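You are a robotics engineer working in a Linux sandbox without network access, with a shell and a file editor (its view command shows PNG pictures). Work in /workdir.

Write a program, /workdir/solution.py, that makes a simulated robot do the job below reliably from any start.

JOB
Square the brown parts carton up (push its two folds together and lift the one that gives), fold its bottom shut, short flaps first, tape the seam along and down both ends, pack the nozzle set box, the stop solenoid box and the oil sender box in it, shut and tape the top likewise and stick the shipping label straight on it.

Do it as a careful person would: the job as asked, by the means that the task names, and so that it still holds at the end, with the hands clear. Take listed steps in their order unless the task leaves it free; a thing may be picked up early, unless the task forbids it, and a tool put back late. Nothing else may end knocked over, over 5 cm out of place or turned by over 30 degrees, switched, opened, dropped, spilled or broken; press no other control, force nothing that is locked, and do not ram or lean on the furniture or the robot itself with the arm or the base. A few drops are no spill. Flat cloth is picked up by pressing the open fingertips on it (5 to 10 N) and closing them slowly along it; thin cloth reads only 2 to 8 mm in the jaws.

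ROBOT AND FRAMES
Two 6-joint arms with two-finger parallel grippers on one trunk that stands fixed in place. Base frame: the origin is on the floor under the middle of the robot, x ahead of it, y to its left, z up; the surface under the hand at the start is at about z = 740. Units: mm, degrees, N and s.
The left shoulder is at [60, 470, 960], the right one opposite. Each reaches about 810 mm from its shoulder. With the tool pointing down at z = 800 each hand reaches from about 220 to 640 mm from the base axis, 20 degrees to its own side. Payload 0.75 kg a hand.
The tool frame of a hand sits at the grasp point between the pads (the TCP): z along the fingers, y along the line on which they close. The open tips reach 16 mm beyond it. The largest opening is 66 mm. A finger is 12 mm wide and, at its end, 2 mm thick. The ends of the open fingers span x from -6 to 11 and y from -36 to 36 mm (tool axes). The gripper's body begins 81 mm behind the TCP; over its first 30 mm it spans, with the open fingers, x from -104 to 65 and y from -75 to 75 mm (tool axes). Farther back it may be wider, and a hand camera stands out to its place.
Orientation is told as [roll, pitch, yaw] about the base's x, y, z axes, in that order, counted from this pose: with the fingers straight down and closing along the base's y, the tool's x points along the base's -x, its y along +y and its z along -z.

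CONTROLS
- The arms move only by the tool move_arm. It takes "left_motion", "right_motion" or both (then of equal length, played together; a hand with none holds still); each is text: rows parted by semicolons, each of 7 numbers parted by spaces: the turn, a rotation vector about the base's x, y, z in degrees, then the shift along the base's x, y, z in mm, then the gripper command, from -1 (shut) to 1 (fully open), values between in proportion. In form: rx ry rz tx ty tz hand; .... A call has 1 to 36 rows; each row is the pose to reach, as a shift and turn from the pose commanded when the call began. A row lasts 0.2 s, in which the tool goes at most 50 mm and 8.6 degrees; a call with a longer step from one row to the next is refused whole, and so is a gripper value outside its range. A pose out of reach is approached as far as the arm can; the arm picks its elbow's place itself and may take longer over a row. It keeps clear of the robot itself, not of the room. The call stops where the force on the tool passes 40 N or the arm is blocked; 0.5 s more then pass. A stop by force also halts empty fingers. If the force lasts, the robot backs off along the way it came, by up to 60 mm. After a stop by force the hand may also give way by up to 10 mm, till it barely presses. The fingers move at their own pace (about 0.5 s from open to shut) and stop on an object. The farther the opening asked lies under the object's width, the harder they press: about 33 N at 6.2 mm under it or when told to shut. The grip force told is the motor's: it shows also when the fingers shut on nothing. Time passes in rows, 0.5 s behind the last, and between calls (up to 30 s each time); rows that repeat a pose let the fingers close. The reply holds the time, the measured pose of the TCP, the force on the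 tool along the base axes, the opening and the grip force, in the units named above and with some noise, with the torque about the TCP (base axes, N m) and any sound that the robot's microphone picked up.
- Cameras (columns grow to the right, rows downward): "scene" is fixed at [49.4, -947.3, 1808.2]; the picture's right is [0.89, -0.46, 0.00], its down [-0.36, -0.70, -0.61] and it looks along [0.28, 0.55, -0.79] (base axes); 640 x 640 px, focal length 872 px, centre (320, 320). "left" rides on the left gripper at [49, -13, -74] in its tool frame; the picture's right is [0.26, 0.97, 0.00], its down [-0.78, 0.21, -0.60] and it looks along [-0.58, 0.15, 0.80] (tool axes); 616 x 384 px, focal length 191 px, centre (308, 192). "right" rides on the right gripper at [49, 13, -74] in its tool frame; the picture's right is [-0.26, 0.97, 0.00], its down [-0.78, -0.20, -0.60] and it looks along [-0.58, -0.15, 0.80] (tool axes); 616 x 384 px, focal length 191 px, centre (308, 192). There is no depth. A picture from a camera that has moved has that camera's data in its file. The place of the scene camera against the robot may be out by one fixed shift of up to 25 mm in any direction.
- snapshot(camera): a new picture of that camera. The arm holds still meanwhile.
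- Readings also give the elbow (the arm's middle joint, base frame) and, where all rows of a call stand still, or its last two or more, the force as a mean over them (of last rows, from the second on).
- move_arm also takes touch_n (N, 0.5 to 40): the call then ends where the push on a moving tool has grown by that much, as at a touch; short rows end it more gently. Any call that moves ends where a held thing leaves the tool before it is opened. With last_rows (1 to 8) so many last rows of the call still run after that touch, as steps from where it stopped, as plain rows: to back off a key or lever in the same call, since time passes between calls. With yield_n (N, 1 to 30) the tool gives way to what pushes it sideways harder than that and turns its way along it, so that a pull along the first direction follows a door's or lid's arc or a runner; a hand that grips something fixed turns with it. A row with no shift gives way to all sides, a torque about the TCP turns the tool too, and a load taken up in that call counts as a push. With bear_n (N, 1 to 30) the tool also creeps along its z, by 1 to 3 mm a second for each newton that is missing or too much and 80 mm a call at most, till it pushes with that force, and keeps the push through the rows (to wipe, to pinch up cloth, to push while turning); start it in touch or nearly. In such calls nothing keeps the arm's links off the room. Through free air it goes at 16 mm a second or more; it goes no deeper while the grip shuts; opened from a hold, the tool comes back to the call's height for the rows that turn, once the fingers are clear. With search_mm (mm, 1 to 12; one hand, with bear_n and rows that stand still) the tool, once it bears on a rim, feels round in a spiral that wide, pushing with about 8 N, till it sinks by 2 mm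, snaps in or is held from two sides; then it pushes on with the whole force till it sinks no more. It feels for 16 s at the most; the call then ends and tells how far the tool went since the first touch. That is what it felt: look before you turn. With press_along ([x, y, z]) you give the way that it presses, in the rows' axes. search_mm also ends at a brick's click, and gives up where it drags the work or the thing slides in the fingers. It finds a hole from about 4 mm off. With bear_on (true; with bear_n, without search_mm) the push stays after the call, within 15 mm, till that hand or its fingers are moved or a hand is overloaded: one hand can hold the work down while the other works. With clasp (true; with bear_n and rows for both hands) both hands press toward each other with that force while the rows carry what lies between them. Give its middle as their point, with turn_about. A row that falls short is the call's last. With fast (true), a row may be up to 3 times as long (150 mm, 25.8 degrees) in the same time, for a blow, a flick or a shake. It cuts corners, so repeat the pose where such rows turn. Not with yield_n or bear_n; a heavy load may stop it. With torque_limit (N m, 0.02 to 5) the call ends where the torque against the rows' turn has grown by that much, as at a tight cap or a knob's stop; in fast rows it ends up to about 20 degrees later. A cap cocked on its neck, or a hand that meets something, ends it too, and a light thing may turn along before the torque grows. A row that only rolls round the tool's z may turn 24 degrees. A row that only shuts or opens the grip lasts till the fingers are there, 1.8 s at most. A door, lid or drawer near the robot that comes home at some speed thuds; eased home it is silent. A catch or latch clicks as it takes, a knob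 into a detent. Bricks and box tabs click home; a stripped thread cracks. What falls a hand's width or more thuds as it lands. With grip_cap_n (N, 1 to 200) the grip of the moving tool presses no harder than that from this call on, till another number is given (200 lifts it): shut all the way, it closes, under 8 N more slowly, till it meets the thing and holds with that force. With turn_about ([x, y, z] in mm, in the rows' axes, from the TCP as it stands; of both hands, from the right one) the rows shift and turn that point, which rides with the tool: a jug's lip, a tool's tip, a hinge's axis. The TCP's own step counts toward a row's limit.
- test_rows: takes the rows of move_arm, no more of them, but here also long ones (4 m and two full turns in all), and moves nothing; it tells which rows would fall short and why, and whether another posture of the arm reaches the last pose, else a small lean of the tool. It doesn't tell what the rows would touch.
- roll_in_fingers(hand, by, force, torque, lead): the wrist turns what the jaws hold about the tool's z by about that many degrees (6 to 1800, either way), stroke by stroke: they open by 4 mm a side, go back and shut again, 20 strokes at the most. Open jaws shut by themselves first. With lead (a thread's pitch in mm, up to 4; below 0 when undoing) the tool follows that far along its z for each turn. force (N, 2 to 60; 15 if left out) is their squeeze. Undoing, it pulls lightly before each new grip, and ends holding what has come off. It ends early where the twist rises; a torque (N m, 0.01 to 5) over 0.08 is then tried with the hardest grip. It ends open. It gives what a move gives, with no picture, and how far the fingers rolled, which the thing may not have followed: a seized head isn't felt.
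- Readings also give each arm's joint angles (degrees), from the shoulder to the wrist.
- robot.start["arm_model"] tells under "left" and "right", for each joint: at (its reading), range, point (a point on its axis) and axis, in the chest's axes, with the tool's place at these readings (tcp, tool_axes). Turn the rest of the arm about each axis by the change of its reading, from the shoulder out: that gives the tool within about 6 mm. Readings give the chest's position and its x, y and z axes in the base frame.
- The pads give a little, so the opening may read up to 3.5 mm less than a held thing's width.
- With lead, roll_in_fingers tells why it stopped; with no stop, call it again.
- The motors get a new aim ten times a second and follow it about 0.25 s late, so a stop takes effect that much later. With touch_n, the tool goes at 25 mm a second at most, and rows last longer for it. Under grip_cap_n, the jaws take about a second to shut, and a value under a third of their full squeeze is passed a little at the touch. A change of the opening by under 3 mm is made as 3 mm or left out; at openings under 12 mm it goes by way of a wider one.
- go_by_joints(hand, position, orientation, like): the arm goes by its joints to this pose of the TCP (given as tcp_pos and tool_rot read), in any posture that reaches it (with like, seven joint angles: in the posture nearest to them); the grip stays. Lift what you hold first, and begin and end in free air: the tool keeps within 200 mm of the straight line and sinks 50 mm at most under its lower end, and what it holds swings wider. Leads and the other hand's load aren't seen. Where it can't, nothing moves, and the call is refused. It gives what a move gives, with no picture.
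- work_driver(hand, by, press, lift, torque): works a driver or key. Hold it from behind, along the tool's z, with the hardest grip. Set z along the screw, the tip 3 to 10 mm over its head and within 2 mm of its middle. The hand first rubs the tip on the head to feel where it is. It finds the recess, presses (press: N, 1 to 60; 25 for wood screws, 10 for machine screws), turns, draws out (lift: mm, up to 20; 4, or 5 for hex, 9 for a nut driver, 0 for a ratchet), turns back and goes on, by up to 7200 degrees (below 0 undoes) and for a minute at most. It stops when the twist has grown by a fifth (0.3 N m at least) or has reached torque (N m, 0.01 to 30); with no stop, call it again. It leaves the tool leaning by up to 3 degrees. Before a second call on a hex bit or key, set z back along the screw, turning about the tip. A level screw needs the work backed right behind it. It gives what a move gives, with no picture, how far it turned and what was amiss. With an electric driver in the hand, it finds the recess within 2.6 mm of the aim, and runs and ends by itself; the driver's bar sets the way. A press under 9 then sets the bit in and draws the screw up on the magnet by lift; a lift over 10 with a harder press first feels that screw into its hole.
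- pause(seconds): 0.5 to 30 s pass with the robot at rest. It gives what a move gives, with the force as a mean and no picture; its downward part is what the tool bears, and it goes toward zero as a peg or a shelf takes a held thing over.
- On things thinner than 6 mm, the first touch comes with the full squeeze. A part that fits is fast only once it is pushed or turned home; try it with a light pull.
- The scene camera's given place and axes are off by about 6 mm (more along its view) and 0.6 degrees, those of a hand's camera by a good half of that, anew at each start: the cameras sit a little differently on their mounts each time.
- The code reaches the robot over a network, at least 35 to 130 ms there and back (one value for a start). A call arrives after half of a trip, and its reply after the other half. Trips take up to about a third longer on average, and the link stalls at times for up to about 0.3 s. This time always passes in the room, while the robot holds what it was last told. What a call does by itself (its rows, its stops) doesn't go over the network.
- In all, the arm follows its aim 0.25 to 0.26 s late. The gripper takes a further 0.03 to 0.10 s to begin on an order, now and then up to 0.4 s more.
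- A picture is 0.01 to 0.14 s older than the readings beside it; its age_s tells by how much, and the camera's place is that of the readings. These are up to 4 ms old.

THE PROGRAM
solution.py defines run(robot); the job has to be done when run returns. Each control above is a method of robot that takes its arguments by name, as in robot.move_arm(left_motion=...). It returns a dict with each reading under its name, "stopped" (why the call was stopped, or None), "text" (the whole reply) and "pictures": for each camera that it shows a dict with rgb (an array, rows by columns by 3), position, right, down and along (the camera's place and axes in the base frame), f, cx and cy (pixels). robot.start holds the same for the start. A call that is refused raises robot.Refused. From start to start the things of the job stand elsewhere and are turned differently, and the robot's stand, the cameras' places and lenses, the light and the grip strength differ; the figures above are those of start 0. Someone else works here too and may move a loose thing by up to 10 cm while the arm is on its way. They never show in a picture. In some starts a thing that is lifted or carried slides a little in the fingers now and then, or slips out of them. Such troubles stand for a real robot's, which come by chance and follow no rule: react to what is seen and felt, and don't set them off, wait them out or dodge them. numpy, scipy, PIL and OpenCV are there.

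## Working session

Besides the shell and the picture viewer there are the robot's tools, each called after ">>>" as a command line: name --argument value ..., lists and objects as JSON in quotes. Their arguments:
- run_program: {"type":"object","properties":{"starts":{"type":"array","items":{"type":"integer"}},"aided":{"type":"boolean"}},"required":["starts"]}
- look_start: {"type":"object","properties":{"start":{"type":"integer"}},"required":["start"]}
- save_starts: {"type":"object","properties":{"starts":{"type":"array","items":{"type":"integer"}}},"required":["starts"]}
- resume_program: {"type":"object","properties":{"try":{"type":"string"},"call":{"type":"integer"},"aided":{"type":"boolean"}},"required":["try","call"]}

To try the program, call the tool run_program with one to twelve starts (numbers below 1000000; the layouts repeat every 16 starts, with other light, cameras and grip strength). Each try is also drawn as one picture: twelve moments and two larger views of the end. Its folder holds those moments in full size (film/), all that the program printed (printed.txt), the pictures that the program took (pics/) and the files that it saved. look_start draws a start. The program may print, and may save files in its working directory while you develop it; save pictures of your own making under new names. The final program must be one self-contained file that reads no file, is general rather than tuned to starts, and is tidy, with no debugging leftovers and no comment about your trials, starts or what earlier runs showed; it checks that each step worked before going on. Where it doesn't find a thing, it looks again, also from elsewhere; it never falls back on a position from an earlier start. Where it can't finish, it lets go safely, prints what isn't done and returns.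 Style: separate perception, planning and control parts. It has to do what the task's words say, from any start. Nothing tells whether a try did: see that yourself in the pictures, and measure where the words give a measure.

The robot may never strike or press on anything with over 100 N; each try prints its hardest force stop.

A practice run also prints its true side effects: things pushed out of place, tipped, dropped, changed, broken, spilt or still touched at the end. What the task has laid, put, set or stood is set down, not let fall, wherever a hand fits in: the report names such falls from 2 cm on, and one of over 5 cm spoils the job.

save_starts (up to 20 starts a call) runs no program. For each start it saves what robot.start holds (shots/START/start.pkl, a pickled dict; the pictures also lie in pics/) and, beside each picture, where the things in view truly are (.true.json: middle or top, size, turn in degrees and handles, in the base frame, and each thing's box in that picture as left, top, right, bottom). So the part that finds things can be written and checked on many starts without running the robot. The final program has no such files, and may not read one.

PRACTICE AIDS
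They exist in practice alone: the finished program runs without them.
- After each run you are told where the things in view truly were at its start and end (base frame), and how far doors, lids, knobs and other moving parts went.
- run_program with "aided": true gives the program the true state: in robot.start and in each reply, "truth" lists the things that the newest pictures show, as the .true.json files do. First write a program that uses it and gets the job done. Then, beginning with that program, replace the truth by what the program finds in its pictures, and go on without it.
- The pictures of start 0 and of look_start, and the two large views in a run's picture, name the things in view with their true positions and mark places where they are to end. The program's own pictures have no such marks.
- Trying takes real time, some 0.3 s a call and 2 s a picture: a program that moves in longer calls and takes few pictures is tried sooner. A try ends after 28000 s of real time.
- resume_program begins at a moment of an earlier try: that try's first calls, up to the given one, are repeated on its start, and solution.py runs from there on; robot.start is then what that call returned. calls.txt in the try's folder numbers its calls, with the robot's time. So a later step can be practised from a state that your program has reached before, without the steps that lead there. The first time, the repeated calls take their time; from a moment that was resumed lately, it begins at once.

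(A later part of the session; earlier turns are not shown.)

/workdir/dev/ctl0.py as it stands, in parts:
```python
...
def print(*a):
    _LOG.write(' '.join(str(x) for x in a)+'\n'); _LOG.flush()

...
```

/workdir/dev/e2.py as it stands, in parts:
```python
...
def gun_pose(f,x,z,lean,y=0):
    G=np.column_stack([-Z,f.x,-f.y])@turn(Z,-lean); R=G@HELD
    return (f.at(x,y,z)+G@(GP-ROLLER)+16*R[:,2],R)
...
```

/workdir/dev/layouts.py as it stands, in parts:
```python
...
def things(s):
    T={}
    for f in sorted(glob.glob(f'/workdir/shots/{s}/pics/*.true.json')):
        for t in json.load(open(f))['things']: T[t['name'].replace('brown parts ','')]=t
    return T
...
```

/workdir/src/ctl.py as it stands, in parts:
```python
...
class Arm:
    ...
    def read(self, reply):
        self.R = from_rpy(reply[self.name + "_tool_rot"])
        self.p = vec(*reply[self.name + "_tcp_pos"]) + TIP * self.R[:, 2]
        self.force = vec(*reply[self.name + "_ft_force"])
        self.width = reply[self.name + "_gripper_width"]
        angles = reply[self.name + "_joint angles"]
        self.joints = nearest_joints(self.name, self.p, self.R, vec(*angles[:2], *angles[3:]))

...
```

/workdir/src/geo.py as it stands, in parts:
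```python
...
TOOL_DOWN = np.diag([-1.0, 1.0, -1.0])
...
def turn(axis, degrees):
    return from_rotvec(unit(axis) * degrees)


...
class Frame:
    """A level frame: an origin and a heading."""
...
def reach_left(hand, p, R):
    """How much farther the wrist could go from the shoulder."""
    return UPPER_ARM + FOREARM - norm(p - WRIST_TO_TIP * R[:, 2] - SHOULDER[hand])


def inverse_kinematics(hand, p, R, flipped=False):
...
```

```bash
cd /workdir; ls; ls src dev; wc -l src/* dev/*; cat src/geo.py src/ctl.py src/dev.py
```

```text
__pycache__
dev
pics
runs
shots
solution.py
src
start0
dev:
ctl0.py
e1.py
e2.py
e3.py
gun0.py
kin.py
last.sh
layouts.py
lib0.py
log.sh
mk.sh
mont.py
rect.py
sq0.py

src:
ctl.py
dev.py
geo.py
  145 src/ctl.py
   48 src/dev.py
  136 src/geo.py
   93 dev/ctl0.py
    5 dev/e1.py
   21 dev/e2.py
    6 dev/e3.py
   14 dev/gun0.py
   93 dev/kin.py
    2 dev/last.sh
   26 dev/layouts.py
   30 dev/lib0.py
    2 dev/log.sh
    3 dev/mk.sh
   15 dev/mont.py
   21 dev/rect.py
   53 dev/sq0.py
  713 total
import math

import cv2
import numpy as np
from scipy.optimize import least_squares
from scipy.spatial.transform import Rotation

# ======================================================================================
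# Geometry
# ======================================================================================

X, Y, Z = np.eye(3)
TOOL_DOWN = np.diag([-1.0, 1.0, -1.0])


def vec(*values):
    return np.array(values, float)


def norm(v):
    return float(np.linalg.norm(v))


def unit(v):
    return np.asarray(v, float) / norm(v)


def sin(degrees):
    return math.sin(math.radians(degrees))


def cos(degrees):
    return math.cos(math.radians(degrees))


def heading(v):
    return math.degrees(math.atan2(v[1], v[0]))


def wrap(angle, period=360.0):
    return (angle + period / 2) % period - period / 2


def from_rotvec(w):
    return cv2.Rodrigues(np.radians(w))[0]


def rotvec(R):
    return Rotation.from_matrix(R).as_rotvec(degrees=True)


def turn(axis, degrees):
    return from_rotvec(unit(axis) * degrees)


def from_rpy(rpy):
    return Rotation.from_euler("xyz", rpy, degrees=True).as_matrix() @ TOOL_DOWN


def tool_axes(fingers, closing):
    """The tool's orientation with its z along `fingers` and its y as near as can be to `closing`."""
    z = unit(fingers)
    y = unit(closing - np.dot(closing, z) * z)
    return np.column_stack([np.cross(y, z), y, z])


class Frame:
    """A level frame: an origin and a heading."""

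    def __init__(self, origin, yaw):
        self.origin, self.yaw = np.array(origin, float), yaw
        self.R = turn(Z, yaw)
        self.x, self.y = self.R[:, 0], self.R[:, 1]

    def at(self, x, y, z=0.0):
        return self.origin + self.R @ vec(x, y, z)

    def local(self, points):
        return (points - self.origin) @ self.R


# ======================================================================================
# Arm model (poses are those of the point between the fingertips)
# ======================================================================================

HANDS = ("left", "right")
SHOULDER = {"left": vec(60, 470, 960), "right": vec(60, -470, 960)}
MIRROR = {"left": -1, "right": 1}
UPPER_ARM, FOREARM, ELBOW_BEND = 305.9, 300.0, 11.31
TIP = 16.0
WRIST_TO_TIP = 199.8 + TIP
JOINT_RANGE = np.array([[-175, 175], [-104, 70], [2, 178], [-175, 175], [-105, 126], [-175, 175]], float)
FULL_OPENING = 66.0


def reach_left(hand, p, R):
    """How much farther the wrist could go from the shoulder."""
    return UPPER_ARM + FOREARM - norm(p - WRIST_TO_TIP * R[:, 2] - SHOULDER[hand])


def inverse_kinematics(hand, p, R, flipped=False):
    def corner(a, b, opposite):
        return math.acos(max(-1.0, min(1.0, (a * a + b * b - opposite * opposite) / (2 * a * b))))

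    w = p - WRIST_TO_TIP * R[:, 2] - SHOULDER[hand]
    q1 = math.atan2(w[1], w[0])
    bend = math.radians(ELBOW_BEND)
    q2 = math.atan2(math.hypot(w[0], w[1]), w[2]) - corner(UPPER_ARM, norm(w), FOREARM) - bend
    q3 = math.pi - corner(UPPER_ARM, FOREARM, norm(w)) + bend
    M = (turn(Z, math.degrees(q1)) @ turn(Y, math.degrees(q2 + q3))).T @ R
    s, m = -1 if flipped else 1, MIRROR[hand]
    q4 = math.atan2(s * M[1, 2], s * M[0, 2])
    q5 = s * math.acos(max(-1.0, min(1.0, M[2, 2])))
    q6 = math.atan2(s * M[2, 1], -s * M[2, 0])
    return np.degrees([m * q1, q2, q3, m * q4, q5, m * q6])


def nearest_joints(hand, p, R, near):
    options = [near + wrap(inverse_kinematics(hand, p, R, flipped) - near) for flipped in (False, True)]
    return min(options, key=lambda q: np.abs(q - near).sum())


def forward_kinematics(hand, q):
    m = MIRROR[hand]
    R = turn(Z, m * q[0]) @ turn(Y, q[1])
    elbow = SHOULDER[hand] + R @ vec(sin(ELBOW_BEND), 0, cos(ELBOW_BEND)) * UPPER_ARM
    R = R @ turn(Y, q[2])
    wrist = elbow + R[:, 2] * FOREARM
    R = R @ turn(Z, m * q[3]) @ turn(Y, q[4]) @ turn(Z, m * q[5])
    return wrist + R[:, 2] * WRIST_TO_TIP, R


def joint_give(q):
    """Per joint: how far it sags off its command, and how far friction lets it trail (degrees)."""
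    lever = abs(UPPER_ARM * sin(q[1] + ELBOW_BEND) + FOREARM * sin(q[1] + q[2])) / 400
    return vec(0, 1.15 * lever, 0.4, 0, -0.13, 0), vec(0.22, 0.35 + 0.7 * lever, 0.55, 0.25, 0.3, 0.27)


# ======================================================================================
# Control
# ======================================================================================

ROWS_PER_CALL, ROW_SHIFT, ROW_TURN = 36, 49.0, 8.4


def between(a, b, share):
    """The pose that lies a share of the way from pose a to pose b."""
    return a[0] + (b[0] - a[0]) * share, from_rotvec(rotvec(b[1] @ a[1].T) * share) @ a[1]


def steps_needed(a, b, shift, angle):
    return max(1, math.ceil(norm(b[0] - a[0]) / shift), math.ceil(norm(rotvec(b[1] @ a[1].T)) / angle))


class Arm:
    """One arm: what it reads, where it is meant to be, and the command that brings it there."""

    def __init__(self, name, reply):
        self.name = name
        self.read(reply)
        self.opening = min(FULL_OPENING, self.width)
        self.lead = vec(0, 0.1, 0.1, 0, 0, 0)
        self.rebase()

    def read(self, reply):
        self.R = from_rpy(reply[self.name + "_tool_rot"])
        self.p = vec(*reply[self.name + "_tcp_pos"]) + TIP * self.R[:, 2]
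        self.force = vec(*reply[self.name + "_ft_force"])
        self.width = reply[self.name + "_gripper_width"]
        angles = reply[self.name + "_joint angles"]
        self.joints = nearest_joints(self.name, self.p, self.R, vec(*angles[:2], *angles[3:]))

    def command_for(self, q, lead):
        sag, trail = joint_give(q)
        return forward_kinematics(self.name, q - sag + trail * lead)

    def rebase(self):
        """In free air: takes the pose as read for the goal, and infers the command from it."""
        self.goal, self.goal_joints = (self.p, self.R), self.joints
        self.command = self.command_for(self.joints, self.lead)

    def halted(self):
        """After a stop the robot commands the pose at which it stands."""
        sag, trail = joint_give(self.joints)
        self.lead = np.clip(sag / trail, -1, 1)
        self.goal, self.goal_joints = (self.p, self.R), self.joints
        self.command = self.goal

    def aim(self, pose):
        """The command for the next goal: each joint is led by as much as friction holds it back."""
        q = nearest_joints(self.name, *pose, self.goal_joints)
        self.lead = np.clip(self.lead + (q - self.goal_joints) / 0.12, -1, 1)
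        self.goal, self.goal_joints = pose, q
        return self.command_for(q, self.lead)

    def lag(self):
        return self.goal[0] - self.p


class Rig:
    """Both arms and the cameras. A waypoint is (position, orientation, opening); None keeps a part."""

    def __init__(self, robot):
        self.robot, self.reply = robot, robot.start
        self.arms = {name: Arm(name, robot.start) for name in HANDS}
        self.left, self.right = self.arms["left"], self.arms["right"]

    def take(self, reply):
        self.reply = reply
        for arm in self.arms.values():
            if arm.name + "_tcp_pos" in reply:
                arm.read(reply)

    def move(self, left=None, right=None, step=40.0, swing=7.0, dwell=0, free=False, **options):
        """Straight moves through waypoints, `step` mm and `swing` degrees a row. False if stopped."""
        routes = {name: route if isinstance(route, list) else [route]
                  for name, route in (("left", left), ("right", right)) if route is not None}
        last = {name: (*self.arms[name].goal, self.arms[name].opening) for name in routes}
        paths = {name: [] for name in routes}
        for i in range(max(map(len, routes.values()))):
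            ends = {}
            for name, route in routes.items():
                given = (*route[min(i, len(route) - 1)], None, None)
                ends[name] = tuple(old if new is None else new for new, old in zip(given, last[name]))
            n = max(steps_needed(last[name], ends[name], step, swing) for name in routes)
            for name, end in ends.items():
                paths[name] += [(*between(last[name], end, k / n), end[2]) for k in range(1, n + 1)]
            last = ends
        return self.follow({name: path + path[-1:] * dwell for name, path in paths.items()}, free, **options)

    def travel(self, left=None, right=None):
        """A move through free air in which every joint turns evenly."""
        ends = {name: end for name, end in (("left", left), ("right", right)) if end is not None}
        lines, n = {}, 1
        for name, end in ends.items():
            first = self.arms[name].goal_joints
            lines[name] = first, inverse_kinematics(name, end[0], end[1]) - first
            poses = [forward_kinematics(name, first + lines[name][1] * k / 12) for k in range(13)]
            n = max(n, *(steps_needed(a, b, 44 / 12, 7.6 / 12) for a, b in zip(poses, poses[1:])))
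        return self.follow({name: [(*forward_kinematics(name, first + change * k / n), ends[name][2])
                                   for k in range(1, n + 1)] for name, (first, change) in lines.items()}, True)

    def settle(self, tolerance=1.5, **poses):
        """In free air: corrects until the hands read the given poses."""
        for _ in range(3):
            if all(norm(self.arms[name].p - pose[0]) < tolerance for name, pose in poses.items()):
                return
            self.move(free=True, **poses)

    def follow(self, paths, free, **options):
        rows = {name: [] for name in paths}
        last = {name: self.arms[name].command for name in paths}
        for i in range(max(map(len, paths.values()))):
            aims = {name: self.arms[name].aim(path[i][:2]) for name, path in paths.items()}
            n = max(steps_needed(last[name], aims[name], ROW_SHIFT, ROW_TURN) for name in paths)
            for name, aim in aims.items():
                rows[name] += [(*between(last[name], aim, k / n), paths[name][i][2]) for k in range(1, n + 1)]
            last = aims
        for first in range(0, max(map(len, rows.values())), ROWS_PER_CALL):
            if not self.send({name: part[first:first + ROWS_PER_CALL] for name, part in rows.items()}, options):
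                return False
        if free:
            for name in paths:
                self.arms[name].rebase()
        return True

    def send(self, rows, options):
        motions = {}
        for name, part in rows.items():
            p0, R0 = self.arms[name].command
            motions[name + "_motion"] = ";".join(
                " ".join("%.3f" % v for v in (*rotvec(R @ R0.T), *(p - p0 - TIP * (R - R0)[:, 2]),
                                              2 * opening / FULL_OPENING - 1)) for p, R, opening in part)
        self.take(self.robot.move_arm(**motions, **options))
        done = not self.reply["stopped"] and "out of reach" not in self.reply["text"]
        for name, part in rows.items():
            arm = self.arms[name]
            arm.command, arm.opening = part[-1][:2], part[-1][2]
            if not done:
                arm.halted()
        return done

# ---- dev only
np.set_printoptions(precision=1,suppress=True,linewidth=150)
_LOG=open('log.txt','w')
def log(*a):
    _LOG.write(' '.join(str(x) for x in a)+'\n'); _LOG.flush()
def fm(v,k=0): return ','.join('%.*f'%(k,x) for x in v)
_N=[0]
_send0=Rig.send
def _send(s,rows,options):
    ok=_send0(s,rows,options); _N[0]+=1
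    if not ok: log('  STOP#%d'%_N[0],str(s.reply['stopped'])[:70],[l[:160] for l in s.reply['text'].split('\n') if 'out of reach' in l])
    snd=[l for l in s.reply['text'].split('\n') if 'sound' in l.lower() or 'heard' in l.lower()]
    if snd: log('  SND#%d'%_N[0],snd)
    return ok
Rig.send=_send
_aim0=Arm.aim; _W={}
def _aim(s,pose):
    c=_aim0(s,pose); q=s.goal_joints; sl=reach_left(s.name,*pose)
    if (sl<8 or (q<JOINT_RANGE[:,0]+2).any() or (q>JOINT_RANGE[:,1]-2).any()) and _W.get(s.name)!=_N[0]:
        _W[s.name]=_N[0]; log('  IKWARN#%d'%_N[0],s.name,q.round(),round(sl))
    return c
Arm.aim=_aim
def show(r,tag='',hands='lr'):
    o='#%d %s'%(_N[0],tag)
    for a in r.arms.values():
        if a.name[0] in hands: o+=' |%s p%s e%s F%s w%.0f'%(a.name[0],fm(a.p),fm(-a.lag()),fm(a.force),a.width)
    log(o)
def snap(r,cam):
    _N[0]+=1; rep=r.robot.snapshot(camera=cam); r.take(rep); return rep
def truth(r,cam='scene'):
    rep=snap(r,cam) if cam else r.reply
    return {t['name'].replace('brown parts ',''):t for t in rep['truth']}
def state(r,cam='scene',watch=('carton',)):
    T=truth(r,cam); o=[]
    for n,t in T.items():
        if 'now' in t and ('flap' in n and abs(t['now'])>2 or 'left wall' in n): o.append('%s=%.0f'%(''.join(w[0] for w in n.split()[1:]),t['now']))
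    for n in watch:
        if n in T: o.append('%s(%d,%d,%d)y%dt%d'%(n.split()[-1].upper(),*T[n]['centre'],T[n]['yaw'],T[n]['tilt']))
    log('    ',' '.join(sorted(o))); return T
def true_frame(r,h,T=None):
    """standing carton from truth"""
    T=T or truth(r)
    for cam in ('left','right'):
        if 'carton' in T and 'carton back wall' in T: break
        T={**truth(r,cam),**T}
    c=(vec(*T['carton']['centre'])+T['carton back wall']['centre'])/2
    return Frame((c[0],c[1],h),wrap(T['carton']['yaw'],180))
```

```bash
cd /workdir; cat dev/mk.sh dev/e1.py dev/e2.py dev/e3.py dev/log.sh dev/last.sh dev/mont.py; cat dev/sq0.py; cat dev/rect.py dev/layouts.py
```

```text
#!/bin/bash
# build an experiment: stdin is appended to the libs
cd /workdir; cat src/geo.py src/ctl.py src/dev.py "$@" - > solution.py; python3 -m py_compile solution.py
def pusher(f,d,half,s_,h,t,w):
    z=-d*sin(t)-Z*cos(t); x=-d*cos(t)+Z*sin(t)
    return (f.origin+d*(half-s_)+Z*h,np.column_stack([x,np.cross(z,x),z]),w)
def both(r,f,d,half,pts,t,w,**kw):
    return r.move(right=[pusher(f,d,half,s_,h,t,w) for s_,h in pts],left=[pusher(f,-d,half,s_,h,t,w) for s_,h in pts],**kw)
GP=vec(-40,-17.5,0); GR=turn(Y,-10)@TOOL_DOWN; ROLLER=vec(141.5,-52,0)
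HELD=turn(Y,-18)@TOOL_DOWN
def gun_pose(f,x,z,lean,y=0):
    G=np.column_stack([-Z,f.x,-f.y])@turn(Z,-lean); R=G@HELD
    return (f.at(x,y,z)+G@(GP-ROLLER)+16*R[:,2],R)
def pick_gun(r):
    r.travel(right=(vec(420,-420,1000),TOOL_DOWN,50))
    g=truth(r,'right')['blue tape gun']; G=turn(Z,g['yaw']); o=vec(*g['centre']); log(g)
    D=G@GR; p=o+G@GP+16*D[:,2]
    r.travel(right=(p-D[:,2]*80,D,50)); r.move(right=(p,D),step=10,free=True)
    r.move(right=(None,None,0),dwell=5); show(r,'gun','r')
    r.move(right=(p+[0,0,150],D),step=15,free=True); show(r,'lift','r'); log(truth(r,'right')['blue tape gun'])
def holder(f,x,h,t=40,w=60):
    return (f.at(x,0,h),tool_axes(f.x*sin(t)-Z*cos(t),f.y),w)
def roller_true(T,f):
    g=T.get('blue tape gun')
    if not g: return None
    c=f.local(vec(*g['centre'])); d=f.local(vec(*g['handles'][0]))-c
    lean=math.degrees(math.atan2(d[0],d[2]))+10.66; side=math.degrees(math.asin(d[1]/94.6))
    G=turn(X,-side)@np.column_stack([-Z,X,-Y])@turn(Z,-lean)
    return 'roller %s lean %.0f side %.0f'%(fm(c+G@ROLLER),lean,side)
def test(r,hand,poses):
    p0,R0=r.arms[hand].command
    rows=';'.join(' '.join('%.2f'%v for v in (*rotvec(R@R0.T),*(p-p0-TIP*(R-R0)[:,2]),-1)) for p,R in poses)
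    try: t=r.robot.test_rows(**{hand+'_motion':rows})['text']
    except r.robot.Refused as e: t='REFUSED '+str(e)
    return t
#!/bin/bash
D=${1:-$(/workdir/dev/last.sh)}; awk '/^     /{sub(/^ +/," ");printf "%s",$0;next}{printf "\n%s",$0}END{print ""}' $D/log.txt
#!/bin/bash
ls -d /workdir/runs/* | tail -1
import sys, cv2, numpy as np
# usage: mont.py out cols scale files...
out,cols,sc=sys.argv[1],int(sys.argv[2]),float(sys.argv[3])
ims=[]
for f in sys.argv[4:]:
    crop=None
    if '@' in f: f,c=f.split('@'); crop=[int(x) for x in c.split(',')]
    im=cv2.imread(f)
    if crop: im=im[crop[1]:crop[3],crop[0]:crop[2]]
    im=cv2.resize(im,None,fx=sc,fy=sc,interpolation=cv2.INTER_CUBIC if sc>1 else cv2.INTER_AREA)
    cv2.putText(im,f.split('/')[-1][:-4],(3,14),0,.5,(0,255,255),1); ims.append(im)
h=max(i.shape[0] for i in ims); w=max(i.shape[1] for i in ims)
ims=[np.pad(i,((0,h-i.shape[0]),(0,w-i.shape[1]),(0,0))) for i in ims]
while len(ims)%cols: ims.append(ims[0]*0)
cv2.imwrite(out,np.vstack([np.hstack(ims[i:i+cols]) for i in range(0,len(ims),cols)]))
def sc(d): return math.sin(math.radians(d)),math.cos(math.radians(d))
class Sq:
    def __init__(s,o,yaw):
        s.o=vec(o[0],o[1],740); s.u=turn(Z,yaw)@X; s.v=np.cross(Z,s.u)
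    def P(s,uu,vv,z): return s.o+uu*s.u+vv*s.v+z*Z
    def L(s,uu,z,t=22):
        si,k=sc(t); R=tool_axes(s.u*si-Z*k,s.v); return (s.P(uu-6*k,0,z+6*si)-16*R[:,2],R,-1)
    def R(s,uu,z,t=35):
        si,k=sc(t); R=tool_axes(-s.u*si-Z*k,-s.v); return (s.P(uu+6*k,0,z+6*si)-16*R[:,2],R,-1)
    def arc(s,ang,c,zr,t=35):
        si,k=sc(ang); d=unit([200+140*k,140*si])
        return s.R(100+140*k-c*d[0],zr+140*si-c*d[1]+3,t)
def open_up(a,q):
    a.go(left=q.L(-115,60),right=q.R(255,60))
    a.go(left=q.L(-115,20),right=q.R(255,20),step=20);a.go(left=q.L(-115,-2),right=q.R(255,-2),step=5,hold=2)
    zl=a.pose('left')[0][2]-q.L(0,0)[0][2]; zr=a.pose('right')[0][2]-q.R(0,0)[0][2]; print(round(zl,1),round(zr,1))
    a.go(left=q.L(-100,zl-3),right=q.R(240,zr-4),step=5)
    a.go(left=q.L(-94,zl-4),right=q.R(226,zr-4),step=5)
    prev=2
    for ang,c in [(15,20),(30,14),(50,10)]:
        a.go(right=[q.arc(x,c,zr) for x in np.linspace(prev,ang,4)[1:]],step=8); prev=ang
    return zl,zr
def tip(p,R,g=-1): return (p-16*R[:,2],R,g)
def notch(q,ang,zr,c=0,w=30,du=0):
    si,k=sc(ang); b=90-ang/2; t=min(b,55); st,kt=sc(t)
    R=tool_axes(-q.u*st-Z*kt,-q.u*kt+Z*st)
    if R[0,0]>0: R=R@turn(Z,180)
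    depth=min(w/2/math.tan(math.radians(ang/2)),25); sb,kb=sc(b)
    return tip(q.P(101+(142-c)*k-depth*sb+du,0,zr+3+(142-c)*si-depth*kb),R,w/33-1)
class St:
    def __init__(s,c,yaw,h): s.o=vec(c[0],c[1],h); s.e=turn(Z,yaw)@X; s.n=np.cross(Z,s.e)
    def P(s,x,y,z): return s.o+x*s.e+y*s.n+z*Z
    def hold(s,t,r=48,g=-1,dz=0):
        si,k=sc(t); return (s.P(0,72+r*si,r*k+dz),turn(s.e,-t)@tool_axes(-Z,s.n),g)
def shorts(a,q):
    RR=tool_axes(-Z,q.e)
    if RR[1,0]<0: RR=RR@turn(Z,180)
    F=lambda sg,s_,h:tip(q.P(sg*(102-s_),-5,h),RR)
    p,R,_=q.hold(12,100)
    a.go(left=[(q.P(0,110,130),R,.4),(q.P(0,75,95),R,.4)],right=(q.P(-130,-60,160),RR,-1))
    a.go(left=(q.P(0,75,48),R,.4),step=10); a.go(left=(None,None,-1),hold=3); a.show('pinch'); a.state()
    a.go(left=[q.hold(t,dz=-6) for t in (15,25,35)],step=6); a.show('bent'); a.state()
    for sg in (-1,1):
        a.go(right=[F(sg,-25,110),F(sg,-25,42)])
        a.go(right=[F(sg,25,40),F(sg,40,15),F(sg,35,-15)],step=10); a.show(); a.state()
        a.go(right=F(sg,34,-45),step=5); a.show(); a.state()
        a.go(right=[F(sg,34,-20),F(sg,34,120)],step=20); a.state()
def pusher(q,d,half,s_,h,t,g):
    si,k=sc(t); z=-d*si-Z*k; x=-d*k+Z*si
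    R=np.column_stack([x,np.cross(z,x),z])
    return tip(q.o+d*(half-s_)+Z*h,R,g)
def both(a,q,d,half,pts,t,g,**kw):
    return a.go(right=[pusher(q,d,half,s_,h,t,g) for s_,h in pts],left=[pusher(q,-d,half,s_,h,t,g) for s_,h in pts],**kw)
import sys; sys.path.insert(0,'/workdir/dev')
from kin import *
import pickle, json
def loadpic(f):
    d=json.load(open(f[:-4]+'.json')); d={k:np.array(v) for k,v in d.items()}; d['rgb']=cv2.imread(f)[:,:,::-1]; return d
def proj(d,P):
    q=P-d['position']; z=q@d['along']
    return np.stack([d['cx']+d['f']*(q@d['right'])/z,d['cy']+d['f']*(q@d['down'])/z],-1)
def rect(d,o,ex,ey,xr,yr,s,grid=20):
    xs=np.arange(xr[0],xr[1],1/s); ys=np.arange(yr[1],yr[0],-1/s)
    P=o+xs[None,:,None]*ex+ys[:,None,None]*ey
    uv=proj(d,P).astype(np.float32)
    im=cv2.remap(d['rgb'][:,:,::-1].copy(),uv[...,0]-.5,uv[...,1]-.5,cv2.INTER_CUBIC)
    if grid:
      for x in range(int(np.ceil(xr[0]/grid))*grid,int(xr[1]),grid):
        for y in range(int(np.ceil(yr[0]/grid))*grid,int(yr[1]),grid):
            c=(int((x-xr[0])*s),int((yr[1]-y)*s)); cv2.circle(im,c,2 if x%100==0 or y%100==0 else 1,(0,0,255) if x==0 or y==0 else (0,255,0),-1)
    return im
def bp(d,u,v,z):
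    r=d['along']+d['right']*(u-d['cx'])/d['f']+d['down']*(v-d['cy'])/d['f']
    return d['position']+r*(z-d['position'][2])/r[2]
import sys; sys.path.insert(0,'/workdir/dev')
from rect import *
import glob
def things(s):
    T={}
    for f in sorted(glob.glob(f'/workdir/shots/{s}/pics/*.true.json')):
        for t in json.load(open(f))['things']: T[t['name'].replace('brown parts ','')]=t
    return T
if __name__=='__main__':
  tiles=[]
  for s in range(16):
    T=things(s); sc=.25; im=np.full((200,330,3),255,np.uint8)
    px=lambda p:(int((560-p[1])*sc),int((900-p[0])*sc))
    for x in range(200,900,100): cv2.line(im,px((x,600)),px((x,-800)),(225,225,225) if x!=400 else (160,160,160))
    for y in range(-700,600,100): cv2.line(im,px((100,y)),px((900,y)),(225,225,225) if y else (160,160,160))
    def box(c,yaw,x0,x1,y0,y1,col):
        R=turn(Z,yaw)[:2,:2]; P=[px(np.array(c[:2])+R@p) for p in [(x0,y0),(x1,y0),(x1,y1),(x0,y1)]]
        cv2.polylines(im,[np.array(P)],True,col,1,cv2.LINE_AA)
    for n,t in T.items():
        if n=='carton': box(t['centre'],t['yaw'],-100,240,-120,120,(30,90,160)); box(t['centre'],t['yaw'],-100,100,-50,50,(30,90,160))
        elif 'size' in t and 'centre' in t:
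            w,h=t['size'][:2]; col=(255,0,0) if 'gun' in n else (0,160,0) if 'box' in n else (0,0,255) if 'shipping' in n else (0,0,0)
            box(t['centre'],t['yaw'],-w/2,w/2,-h/2,h/2,col)
    cv2.putText(im,str(s),(3,14),0,.5,(0,0,0)); im[-1]=0; im[:,-1]=0; tiles.append(im)
    print(s,[n for n in T if 'carton' not in n and 'box' not in n])
  cv2.imwrite('/tmp/m.png',np.vstack([np.hstack(tiles[i:i+4]) for i in range(0,16,4)]))
```

View /workdir/start0/pics/000_scene.png

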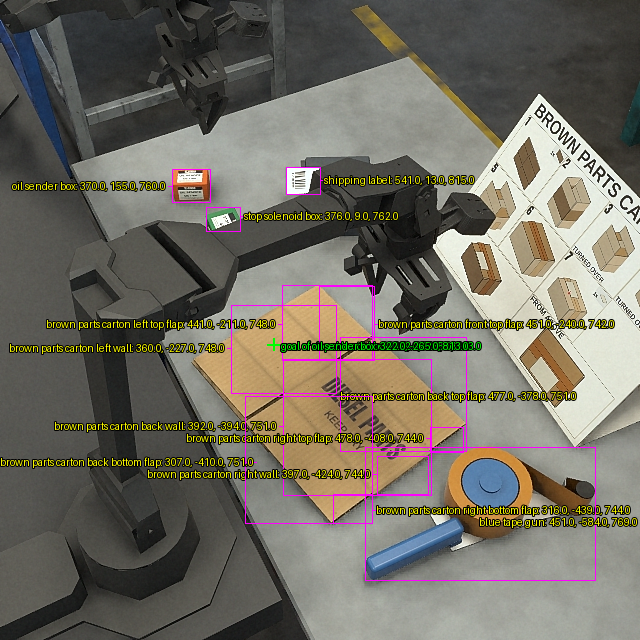

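```bash
cd /workdir; ls runs | tail -30; cat solution.py | sed -n '/^def pusher/,$p' | tail -60; python3 - <<'E'
import sys; sys.path.insert(0,'dev')
from layouts import *
for n,t in things(0).items(): print(n,{k:v for k,v in t.items() if k not in('name',)})
E
```

```text
018_start2
019_start2
020_start2
021_start2
022_start2
023_start2
024_start2
025_start2
026_start2
027_start2
027_start21
027_start38
028_start2
029_start2
030_start2
031_start2
032_start2
033_start2
034_start2
035_start2
036_start2
037_start2
038_start2
039_start2
040_start2
041_start2
042_start2
043_start2
044_start2
045_start2
def pusher(f,d,half,s_,h,t,w):
    z=-d*sin(t)-Z*cos(t); x=-d*cos(t)+Z*sin(t)
    return (f.origin+d*(half-s_)+Z*h,np.column_stack([x,np.cross(z,x),z]),w)
def both(r,f,d,half,pts,t,w,**kw):
    return r.move(right=[pusher(f,d,half,s_,h,t,w) for s_,h in pts],left=[pusher(f,-d,half,s_,h,t,w) for s_,h in pts],**kw)
GP=vec(-40,-17.5,0); GR=turn(Y,-10)@TOOL_DOWN; ROLLER=vec(141.5,-52,0)
HELD=turn(Y,-18)@TOOL_DOWN
def gun_pose(f,x,z,lean,y=0):
    G=np.column_stack([-Z,f.x,-f.y])@turn(Z,-lean); R=G@HELD
    return (f.at(x,y,z)+G@(GP-ROLLER)+16*R[:,2],R)
def pick_gun(r):
    r.travel(right=(vec(420,-420,1000),TOOL_DOWN,50))
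    g=truth(r,'right')['blue tape gun']; G=turn(Z,g['yaw']); o=vec(*g['centre']); log(g)
    D=G@GR; p=o+G@GP+16*D[:,2]
    r.travel(right=(p-D[:,2]*80,D,50)); r.move(right=(p,D),step=10,free=True)
    r.move(right=(None,None,0),dwell=5); show(r,'gun','r')
    r.move(right=(p+[0,0,150],D),step=15,free=True); show(r,'lift','r'); log(truth(r,'right')['blue tape gun'])
def holder(f,x,h,t=40,w=60):
    return (f.at(x,0,h),tool_axes(f.x*sin(t)-Z*cos(t),f.y),w)
def roller_true(T,f):
    g=T.get('blue tape gun')
    if not g: return None
    c=f.local(vec(*g['centre'])); d=f.local(vec(*g['handles'][0]))-c
    lean=math.degrees(math.atan2(d[0],d[2]))+10.66; side=math.degrees(math.asin(d[1]/94.6))
    G=turn(X,-side)@np.column_stack([-Z,X,-Y])@turn(Z,-lean)
    return 'roller %s lean %.0f side %.0f'%(fm(c+G@ROLLER),lean,side)
def test(r,hand,poses):
    p0,R0=r.arms[hand].command
    rows=';'.join(' '.join('%.2f'%v for v in (*rotvec(R@R0.T),*(p-p0-TIP*(R-R0)[:,2]),-1)) for p,R in poses)
    try: t=r.robot.test_rows(**{hand+'_motion':rows})['text']
    except r.robot.Refused as e: t='REFUSED '+str(e)
    return t
HELD=turn(Y,-38)@TOOL_DOWN
def run(robot):
    r=Rig(robot); r.right.opening=0
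    r.move(left=(r.left.p+[0,0,80],None),step=10); r.travel(left=(vec(380,400,1050),TOOL_DOWN,60))
    for c,yaw in (((380,-100),-15),((380,-100),-30),((380,-100),-45),((420,-110),-30),((420,-110),-45),((420,-110),-55)):
      for top in (915,851):
        w=Frame((*c,top),yaw)
        P=[gun_pose(w,120,40,0),gun_pose(w,0,20,-20),gun_pose(w,-100,20,-45),gun_pose(w,-105,-45,-50),gun_pose(w,-105,-45,-60),gun_pose(w,-105,-45,-70),gun_pose(w,-105,-45,-80),gun_pose(w,-105,-45,-90)]
        p,R=P[6]
        log(c,yaw,top,'wrist80',(p-216*R[:,2]).round(),inverse_kinematics('right',p,R).round(),round(reach_left('right',p,R)),test(r,'right',P)[:230].replace('\n',' '))
carton {'centre': [366.0, -256.0, 742.0], 'size': [200.0, 101.0, 4.0], 'yaw': -79.0, 'tilt': 0, 'foot_top_z': [740.0, 743.0]}
nozzle set box {'centre': [282.0, 13.0, 756.0], 'size': [105.0, 40.0, 32.0], 'yaw': -82.0, 'tilt': 0, 'foot_top_z': [740.0, 772.0]}
carton inside {'top': [322.0, -265.0, 813.0], 'size': [188.0, 128.0], 'yaw': -79.0}
stop solenoid box {'centre': [376.0, 9.0, 762.0], 'size': [85.0, 50.0, 45.0], 'yaw': -95.0, 'tilt': 0, 'foot_top_z': [740.0, 785.0], 'box': [206, 207, 240, 231]}
oil sender box {'centre': [370.0, 155.0, 760.0], 'size': [60.0, 40.0, 40.0], 'yaw': -25.0, 'tilt': 0, 'foot_top_z': [740.0, 780.0], 'box': [172, 169, 210, 202]}
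shipping label {'centre': [541.0, 13.0, 815.0], 'size': [62.0, 100.0, 0.0], 'yaw': -116.0, 'tilt': 0, 'foot_top_z': [814.0, 816.0], 'box': [286, 167, 320, 194]}
carton back wall {'centre': [392.0, -394.0, 751.0], 'moves': 'turns', 'axis': [-0.98, -0.19, 0.0], 'pivot': [410.0, -492.0, 749.0], 'now': 178.0, 'shut_open': [90.0, 0.0], 'box': [283, 359, 431, 495]}
carton back top flap {'centre': [477.0, -378.0, 751.0], 'handles': [[503.0, -373.0, 751.0]], 'moves': 'turns', 'axis': [-0.19, 0.98, 0.0], 'pivot': [442.0, -384.0, 751.0], 'now': 0.0, 'shut_open': [90.0, 0.0], 'box': [340, 337, 466, 451]}
carton right top flap {'centre': [478.0, -408.0, 744.0], 'handles': [[505.0, -403.0, 744.0]], 'moves': 'turns', 'axis': [0.19, -0.98, 0.03], 'pivot': [443.0, -415.0, 744.0], 'now': -0.0, 'shut_open': [90.0, 0.0], 'box': [430, 427, 463, 452]}
carton right wall {'centre': [397.0, -424.0, 744.0], 'moves': 'turns', 'axis': [-0.98, -0.19, 0.0], 'pivot': [384.0, -355.0, 743.0], 'now': 2.0, 'shut_open': [90.0, 0.0], 'box': [377, 456, 428, 494]}
carton back bottom flap {'centre': [307.0, -410.0, 751.0], 'handles': [[286.0, -447.0, 751.0]], 'moves': 'turns', 'axis': [0.19, -0.98, 0.0], 'pivot': [342.0, -403.0, 751.0], 'now': 0.0, 'shut_open': [90.0, 0.0], 'box': [245, 396, 372, 523]}
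carton right bottom flap {'centre': [316.0, -439.0, 744.0], 'handles': [[285.0, -422.0, 743.0]], 'moves': 'turns', 'axis': [-0.19, 0.98, -0.03], 'pivot': [351.0, -432.0, 744.0], 'now': -0.0, 'shut_open': [90.0, 0.0], 'box': [333, 494, 372, 523]}
carton front top flap {'centre': [451.0, -240.0, 742.0], 'handles': [[478.0, -235.0, 742.0]], 'moves': 'turns', 'axis': [0.19, -0.98, 0.0], 'pivot': [416.0, -247.0, 742.0], 'now': 0.0, 'shut_open': [90.0, 0.0], 'box': [319, 286, 374, 360]}
blue tape gun {'centre': [451.0, -584.0, 769.0], 'size': [307.0, 125.0, 58.0], 'yaw': -2.0, 'tilt': 0, 'foot_top_z': [740.0, 798.0], 'handles': [[357.0, -598.0, 769.0]], 'box': [365, 447, 595, 580]}
carton left top flap {'centre': [441.0, -211.0, 748.0], 'handles': [[468.0, -206.0, 748.0]], 'moves': 'turns', 'axis': [-0.19, 0.98, -0.03], 'pivot': [406.0, -218.0, 748.0], 'now': 0.0, 'shut_open': [90.0, 0.0], 'box': [282, 285, 372, 360]}
carton left wall {'centre': [360.0, -227.0, 748.0], 'moves': 'turns', 'axis': [-0.98, -0.19, 0.0], 'pivot': [373.0, -295.0, 749.0], 'now': 2.0, 'shut_open': [90.0, 0.0], 'box': [231, 305, 336, 393]}
```

```bash
cd /workdir; cat > /tmp/a.py <<'E'
exec(open('src/geo.py').read()); exec(open('dev/e2.py').read())
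np.set_printoptions(precision=0,suppress=True,linewidth=170)
HELD=turn(Y,-38)@TOOL_DOWN
for c,yaw in (((380,-100),-40),((380,-100),-15),((380,-100),0),((360,-120),15),((340,-150),30),((340,-150),45)):
  for top in (915,):
    w=Frame((*c,top),yaw); print(c,yaw,top)
    for a in [(105,-45,15),(100,12,0),(0,12,-20),(-105,12,-45),(-110,-45,-45),(-110,-45,-60),(-110,-45,-80)]:
        p,R=gun_pose(w,*a); print('   ',a,inverse_kinematics('right',p,R),round(reach_left('right',p,R)),p-216*R[:,2])
E
python3 /tmp/a.py; python3 - <<'E'
import sys; sys.path.insert(0,'/workdir/dev')
from layouts import *
for s in range(16):
    g=things(s).get('blue tape gun'); print(s,g and (g['centre'][:2],g['yaw']),end='; ')
E
```

```text
(380, -100) -40 915
    (105, -45, 15) [ 16.  11.  97.  55.  44. 122.] 160 [ 445. -360. 1155.]
    (100, 12, 0) [ 27.   0.  95.  30.  39. 141.] 154 [ 382. -307. 1232.]
    (0, 12, -20) [  61.   -4.  101.  -37.   37. -158.] 177 [ 224. -175. 1225.]
    (-105, 12, -45) [  91.   17.   85.  -67.   67. -139.] 120 [  52.  -30. 1167.]
    (-110, -45, -45) [  92.   21.   90.  -71.   64. -129.] 138 [  48.  -27. 1110.]
    (-110, -45, -60) [  96.   32.   83.  -77.   74. -133.] 116 [   6.    8. 1052.]
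    (-110, -45, -80) [ 100.   48.   74.  -86.   85. -140.] 89 [-31.  39. 957.]
(380, -100) -15 915
    (105, -45, 15) [ 18.  34.  61.  53.  70. 119.] 55 [ 549. -308. 1155.]
    (100, 12, 0) [ 24.  18.  72.  45.  61. 117.] 82 [ 469. -287. 1232.]
    (0, 12, -20) [ 48.  -8. 105.  19.  30. 131.] 193 [ 270. -234. 1225.]
    (-105, 12, -45) [  91.   -9.  118.  -72.   42. -141.] 246 [  53. -176. 1167.]
    (-110, -45, -45) [  92.   -4.  125.  -85.   41. -124.] 274 [  48. -174. 1110.]
    (-110, -45, -60) [ 102.    6.  125.  -95.   57. -117.] 276 [  -5. -160. 1052.]
    (-110, -45, -80) [ 109.   24.  123. -102.   75. -114.] 265 [ -51. -148.  957.]
(380, -100) 0 915
    (105, -45, 15) [ 22.  60.  11.  52.  93. 130.] -4 [ 597. -258. 1155.]
    (100, 12, 0) [ 25.  31.  51.  47.  76. 113.] 35 [ 514. -258. 1232.]
    (0, 12, -20) [ 41.  -6. 103.  44.  42.  98.] 185 [ 308. -258. 1225.]
    (-105, 12, -45) [  84.  -25.  133.  -65.   22. -159.] 308 [  84. -258. 1167.]
    (-110, -45, -45) [  85.  -20.  140.  -97.   21. -123.] 345 [  79. -258. 1110.]
    (-110, -45, -60) [ 100.  -10.  146. -113.   45. -108.] 371 [  23. -258. 1052.]
    (-110, -45, -80) [ 112.   13.  147. -117.   74. -100.] 377 [ -24. -258.  957.]
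(360, -120) 15 915
    (105, -45, 15) [ 25.  61.  11.  55. 102. 122.] -31 [ 611. -216. 1155.]
    (100, 12, 0) [ 26.  39.  37.  51.  90. 108.] 15 [ 531. -237. 1232.]
    (0, 12, -20) [ 33.  -6. 104.  53.  59.  79.] 186 [ 331. -291. 1225.]
    (-105, 12, -45) [ 66. -43. 143.  31.  19.  94.] 360 [ 115. -349. 1167.]
    (-110, -45, -45) [ 67. -40. 153.  72.   8.  53.] 408 [ 110. -350. 1110.]
    (-110, -45, -60) [  92.  -37.  165. -132.   27. -104.] 466 [  56. -365. 1052.]
    (-110, -45, -80) [ 118.    4.  171. -129.   81.  -86.] 500 [  11. -377.  957.]
(340, -150) 30 915
    (105, -45, 15) [ 28.  61.  11.  57. 111. 116.] -44 [ 607. -178. 1155.]
    (100, 12, 0) [ 28.  45.  24.  54. 104. 105.] 4 [ 535. -219. 1232.]
    (0, 12, -20) [ 26.  -5. 102.  55.  76.  66.] 182 [ 357. -322. 1225.]
    (-105, 12, -45) [ 19. -50. 146.  65.  71.  40.] 372 [ 162. -434. 1167.]
    (-110, -45, -45) [ 19. -47. 156.  69.  66.  28.] 424 [ 158. -437. 1110.]
    (-110, -45, -60) [  6. -60. 171.  77.  74.   6.] 501 [ 110. -465. 1052.]
    (-110, -45, -80) [-64.  16. 188.  38.  65. -96.] 585 [  69. -488.  957.]
(340, -150) 45 915
    (105, -45, 15) [ 34.  62.  11.  57. 118. 109.] -77 [ 605. -108. 1155.]
    (100, 12, 0) [ 32.  53.  11.  58. 115. 104.] -29 [ 547. -166. 1232.]
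    (0, 12, -20) [25.  3. 93. 54. 91. 57.] 146 [ 401. -312. 1225.]
    (-105, 12, -45) [ -0. -32. 137.  61.  97.  17.] 330 [ 242. -471. 1167.]
    (-110, -45, -45) [ -1. -27. 146.  59.  92.   5.] 373 [ 239. -474. 1110.]
    (-110, -45, -60) [-17. -25. 158.  58.  97. -25.] 433 [ 199. -514. 1052.]
    (-110, -45, -80) [-36.   5. 166.  46.  90. -76.] 475 [ 166. -547.  957.]
0 ([451.0, -584.0], -2.0); 1 None; 2 None; 3 None; 4 ([498.0, -456.0], -12.0); 5 None; 6 None; 7 None; 8 ([458.0, -514.0], 10.0); 9 ([473.0, -486.0], -13.0); 10 ([429.0, -536.0], -2.0); 11 None; 12 None; 13 None; 14 ([469.0, -552.0], 17.0); 15 None; 
```

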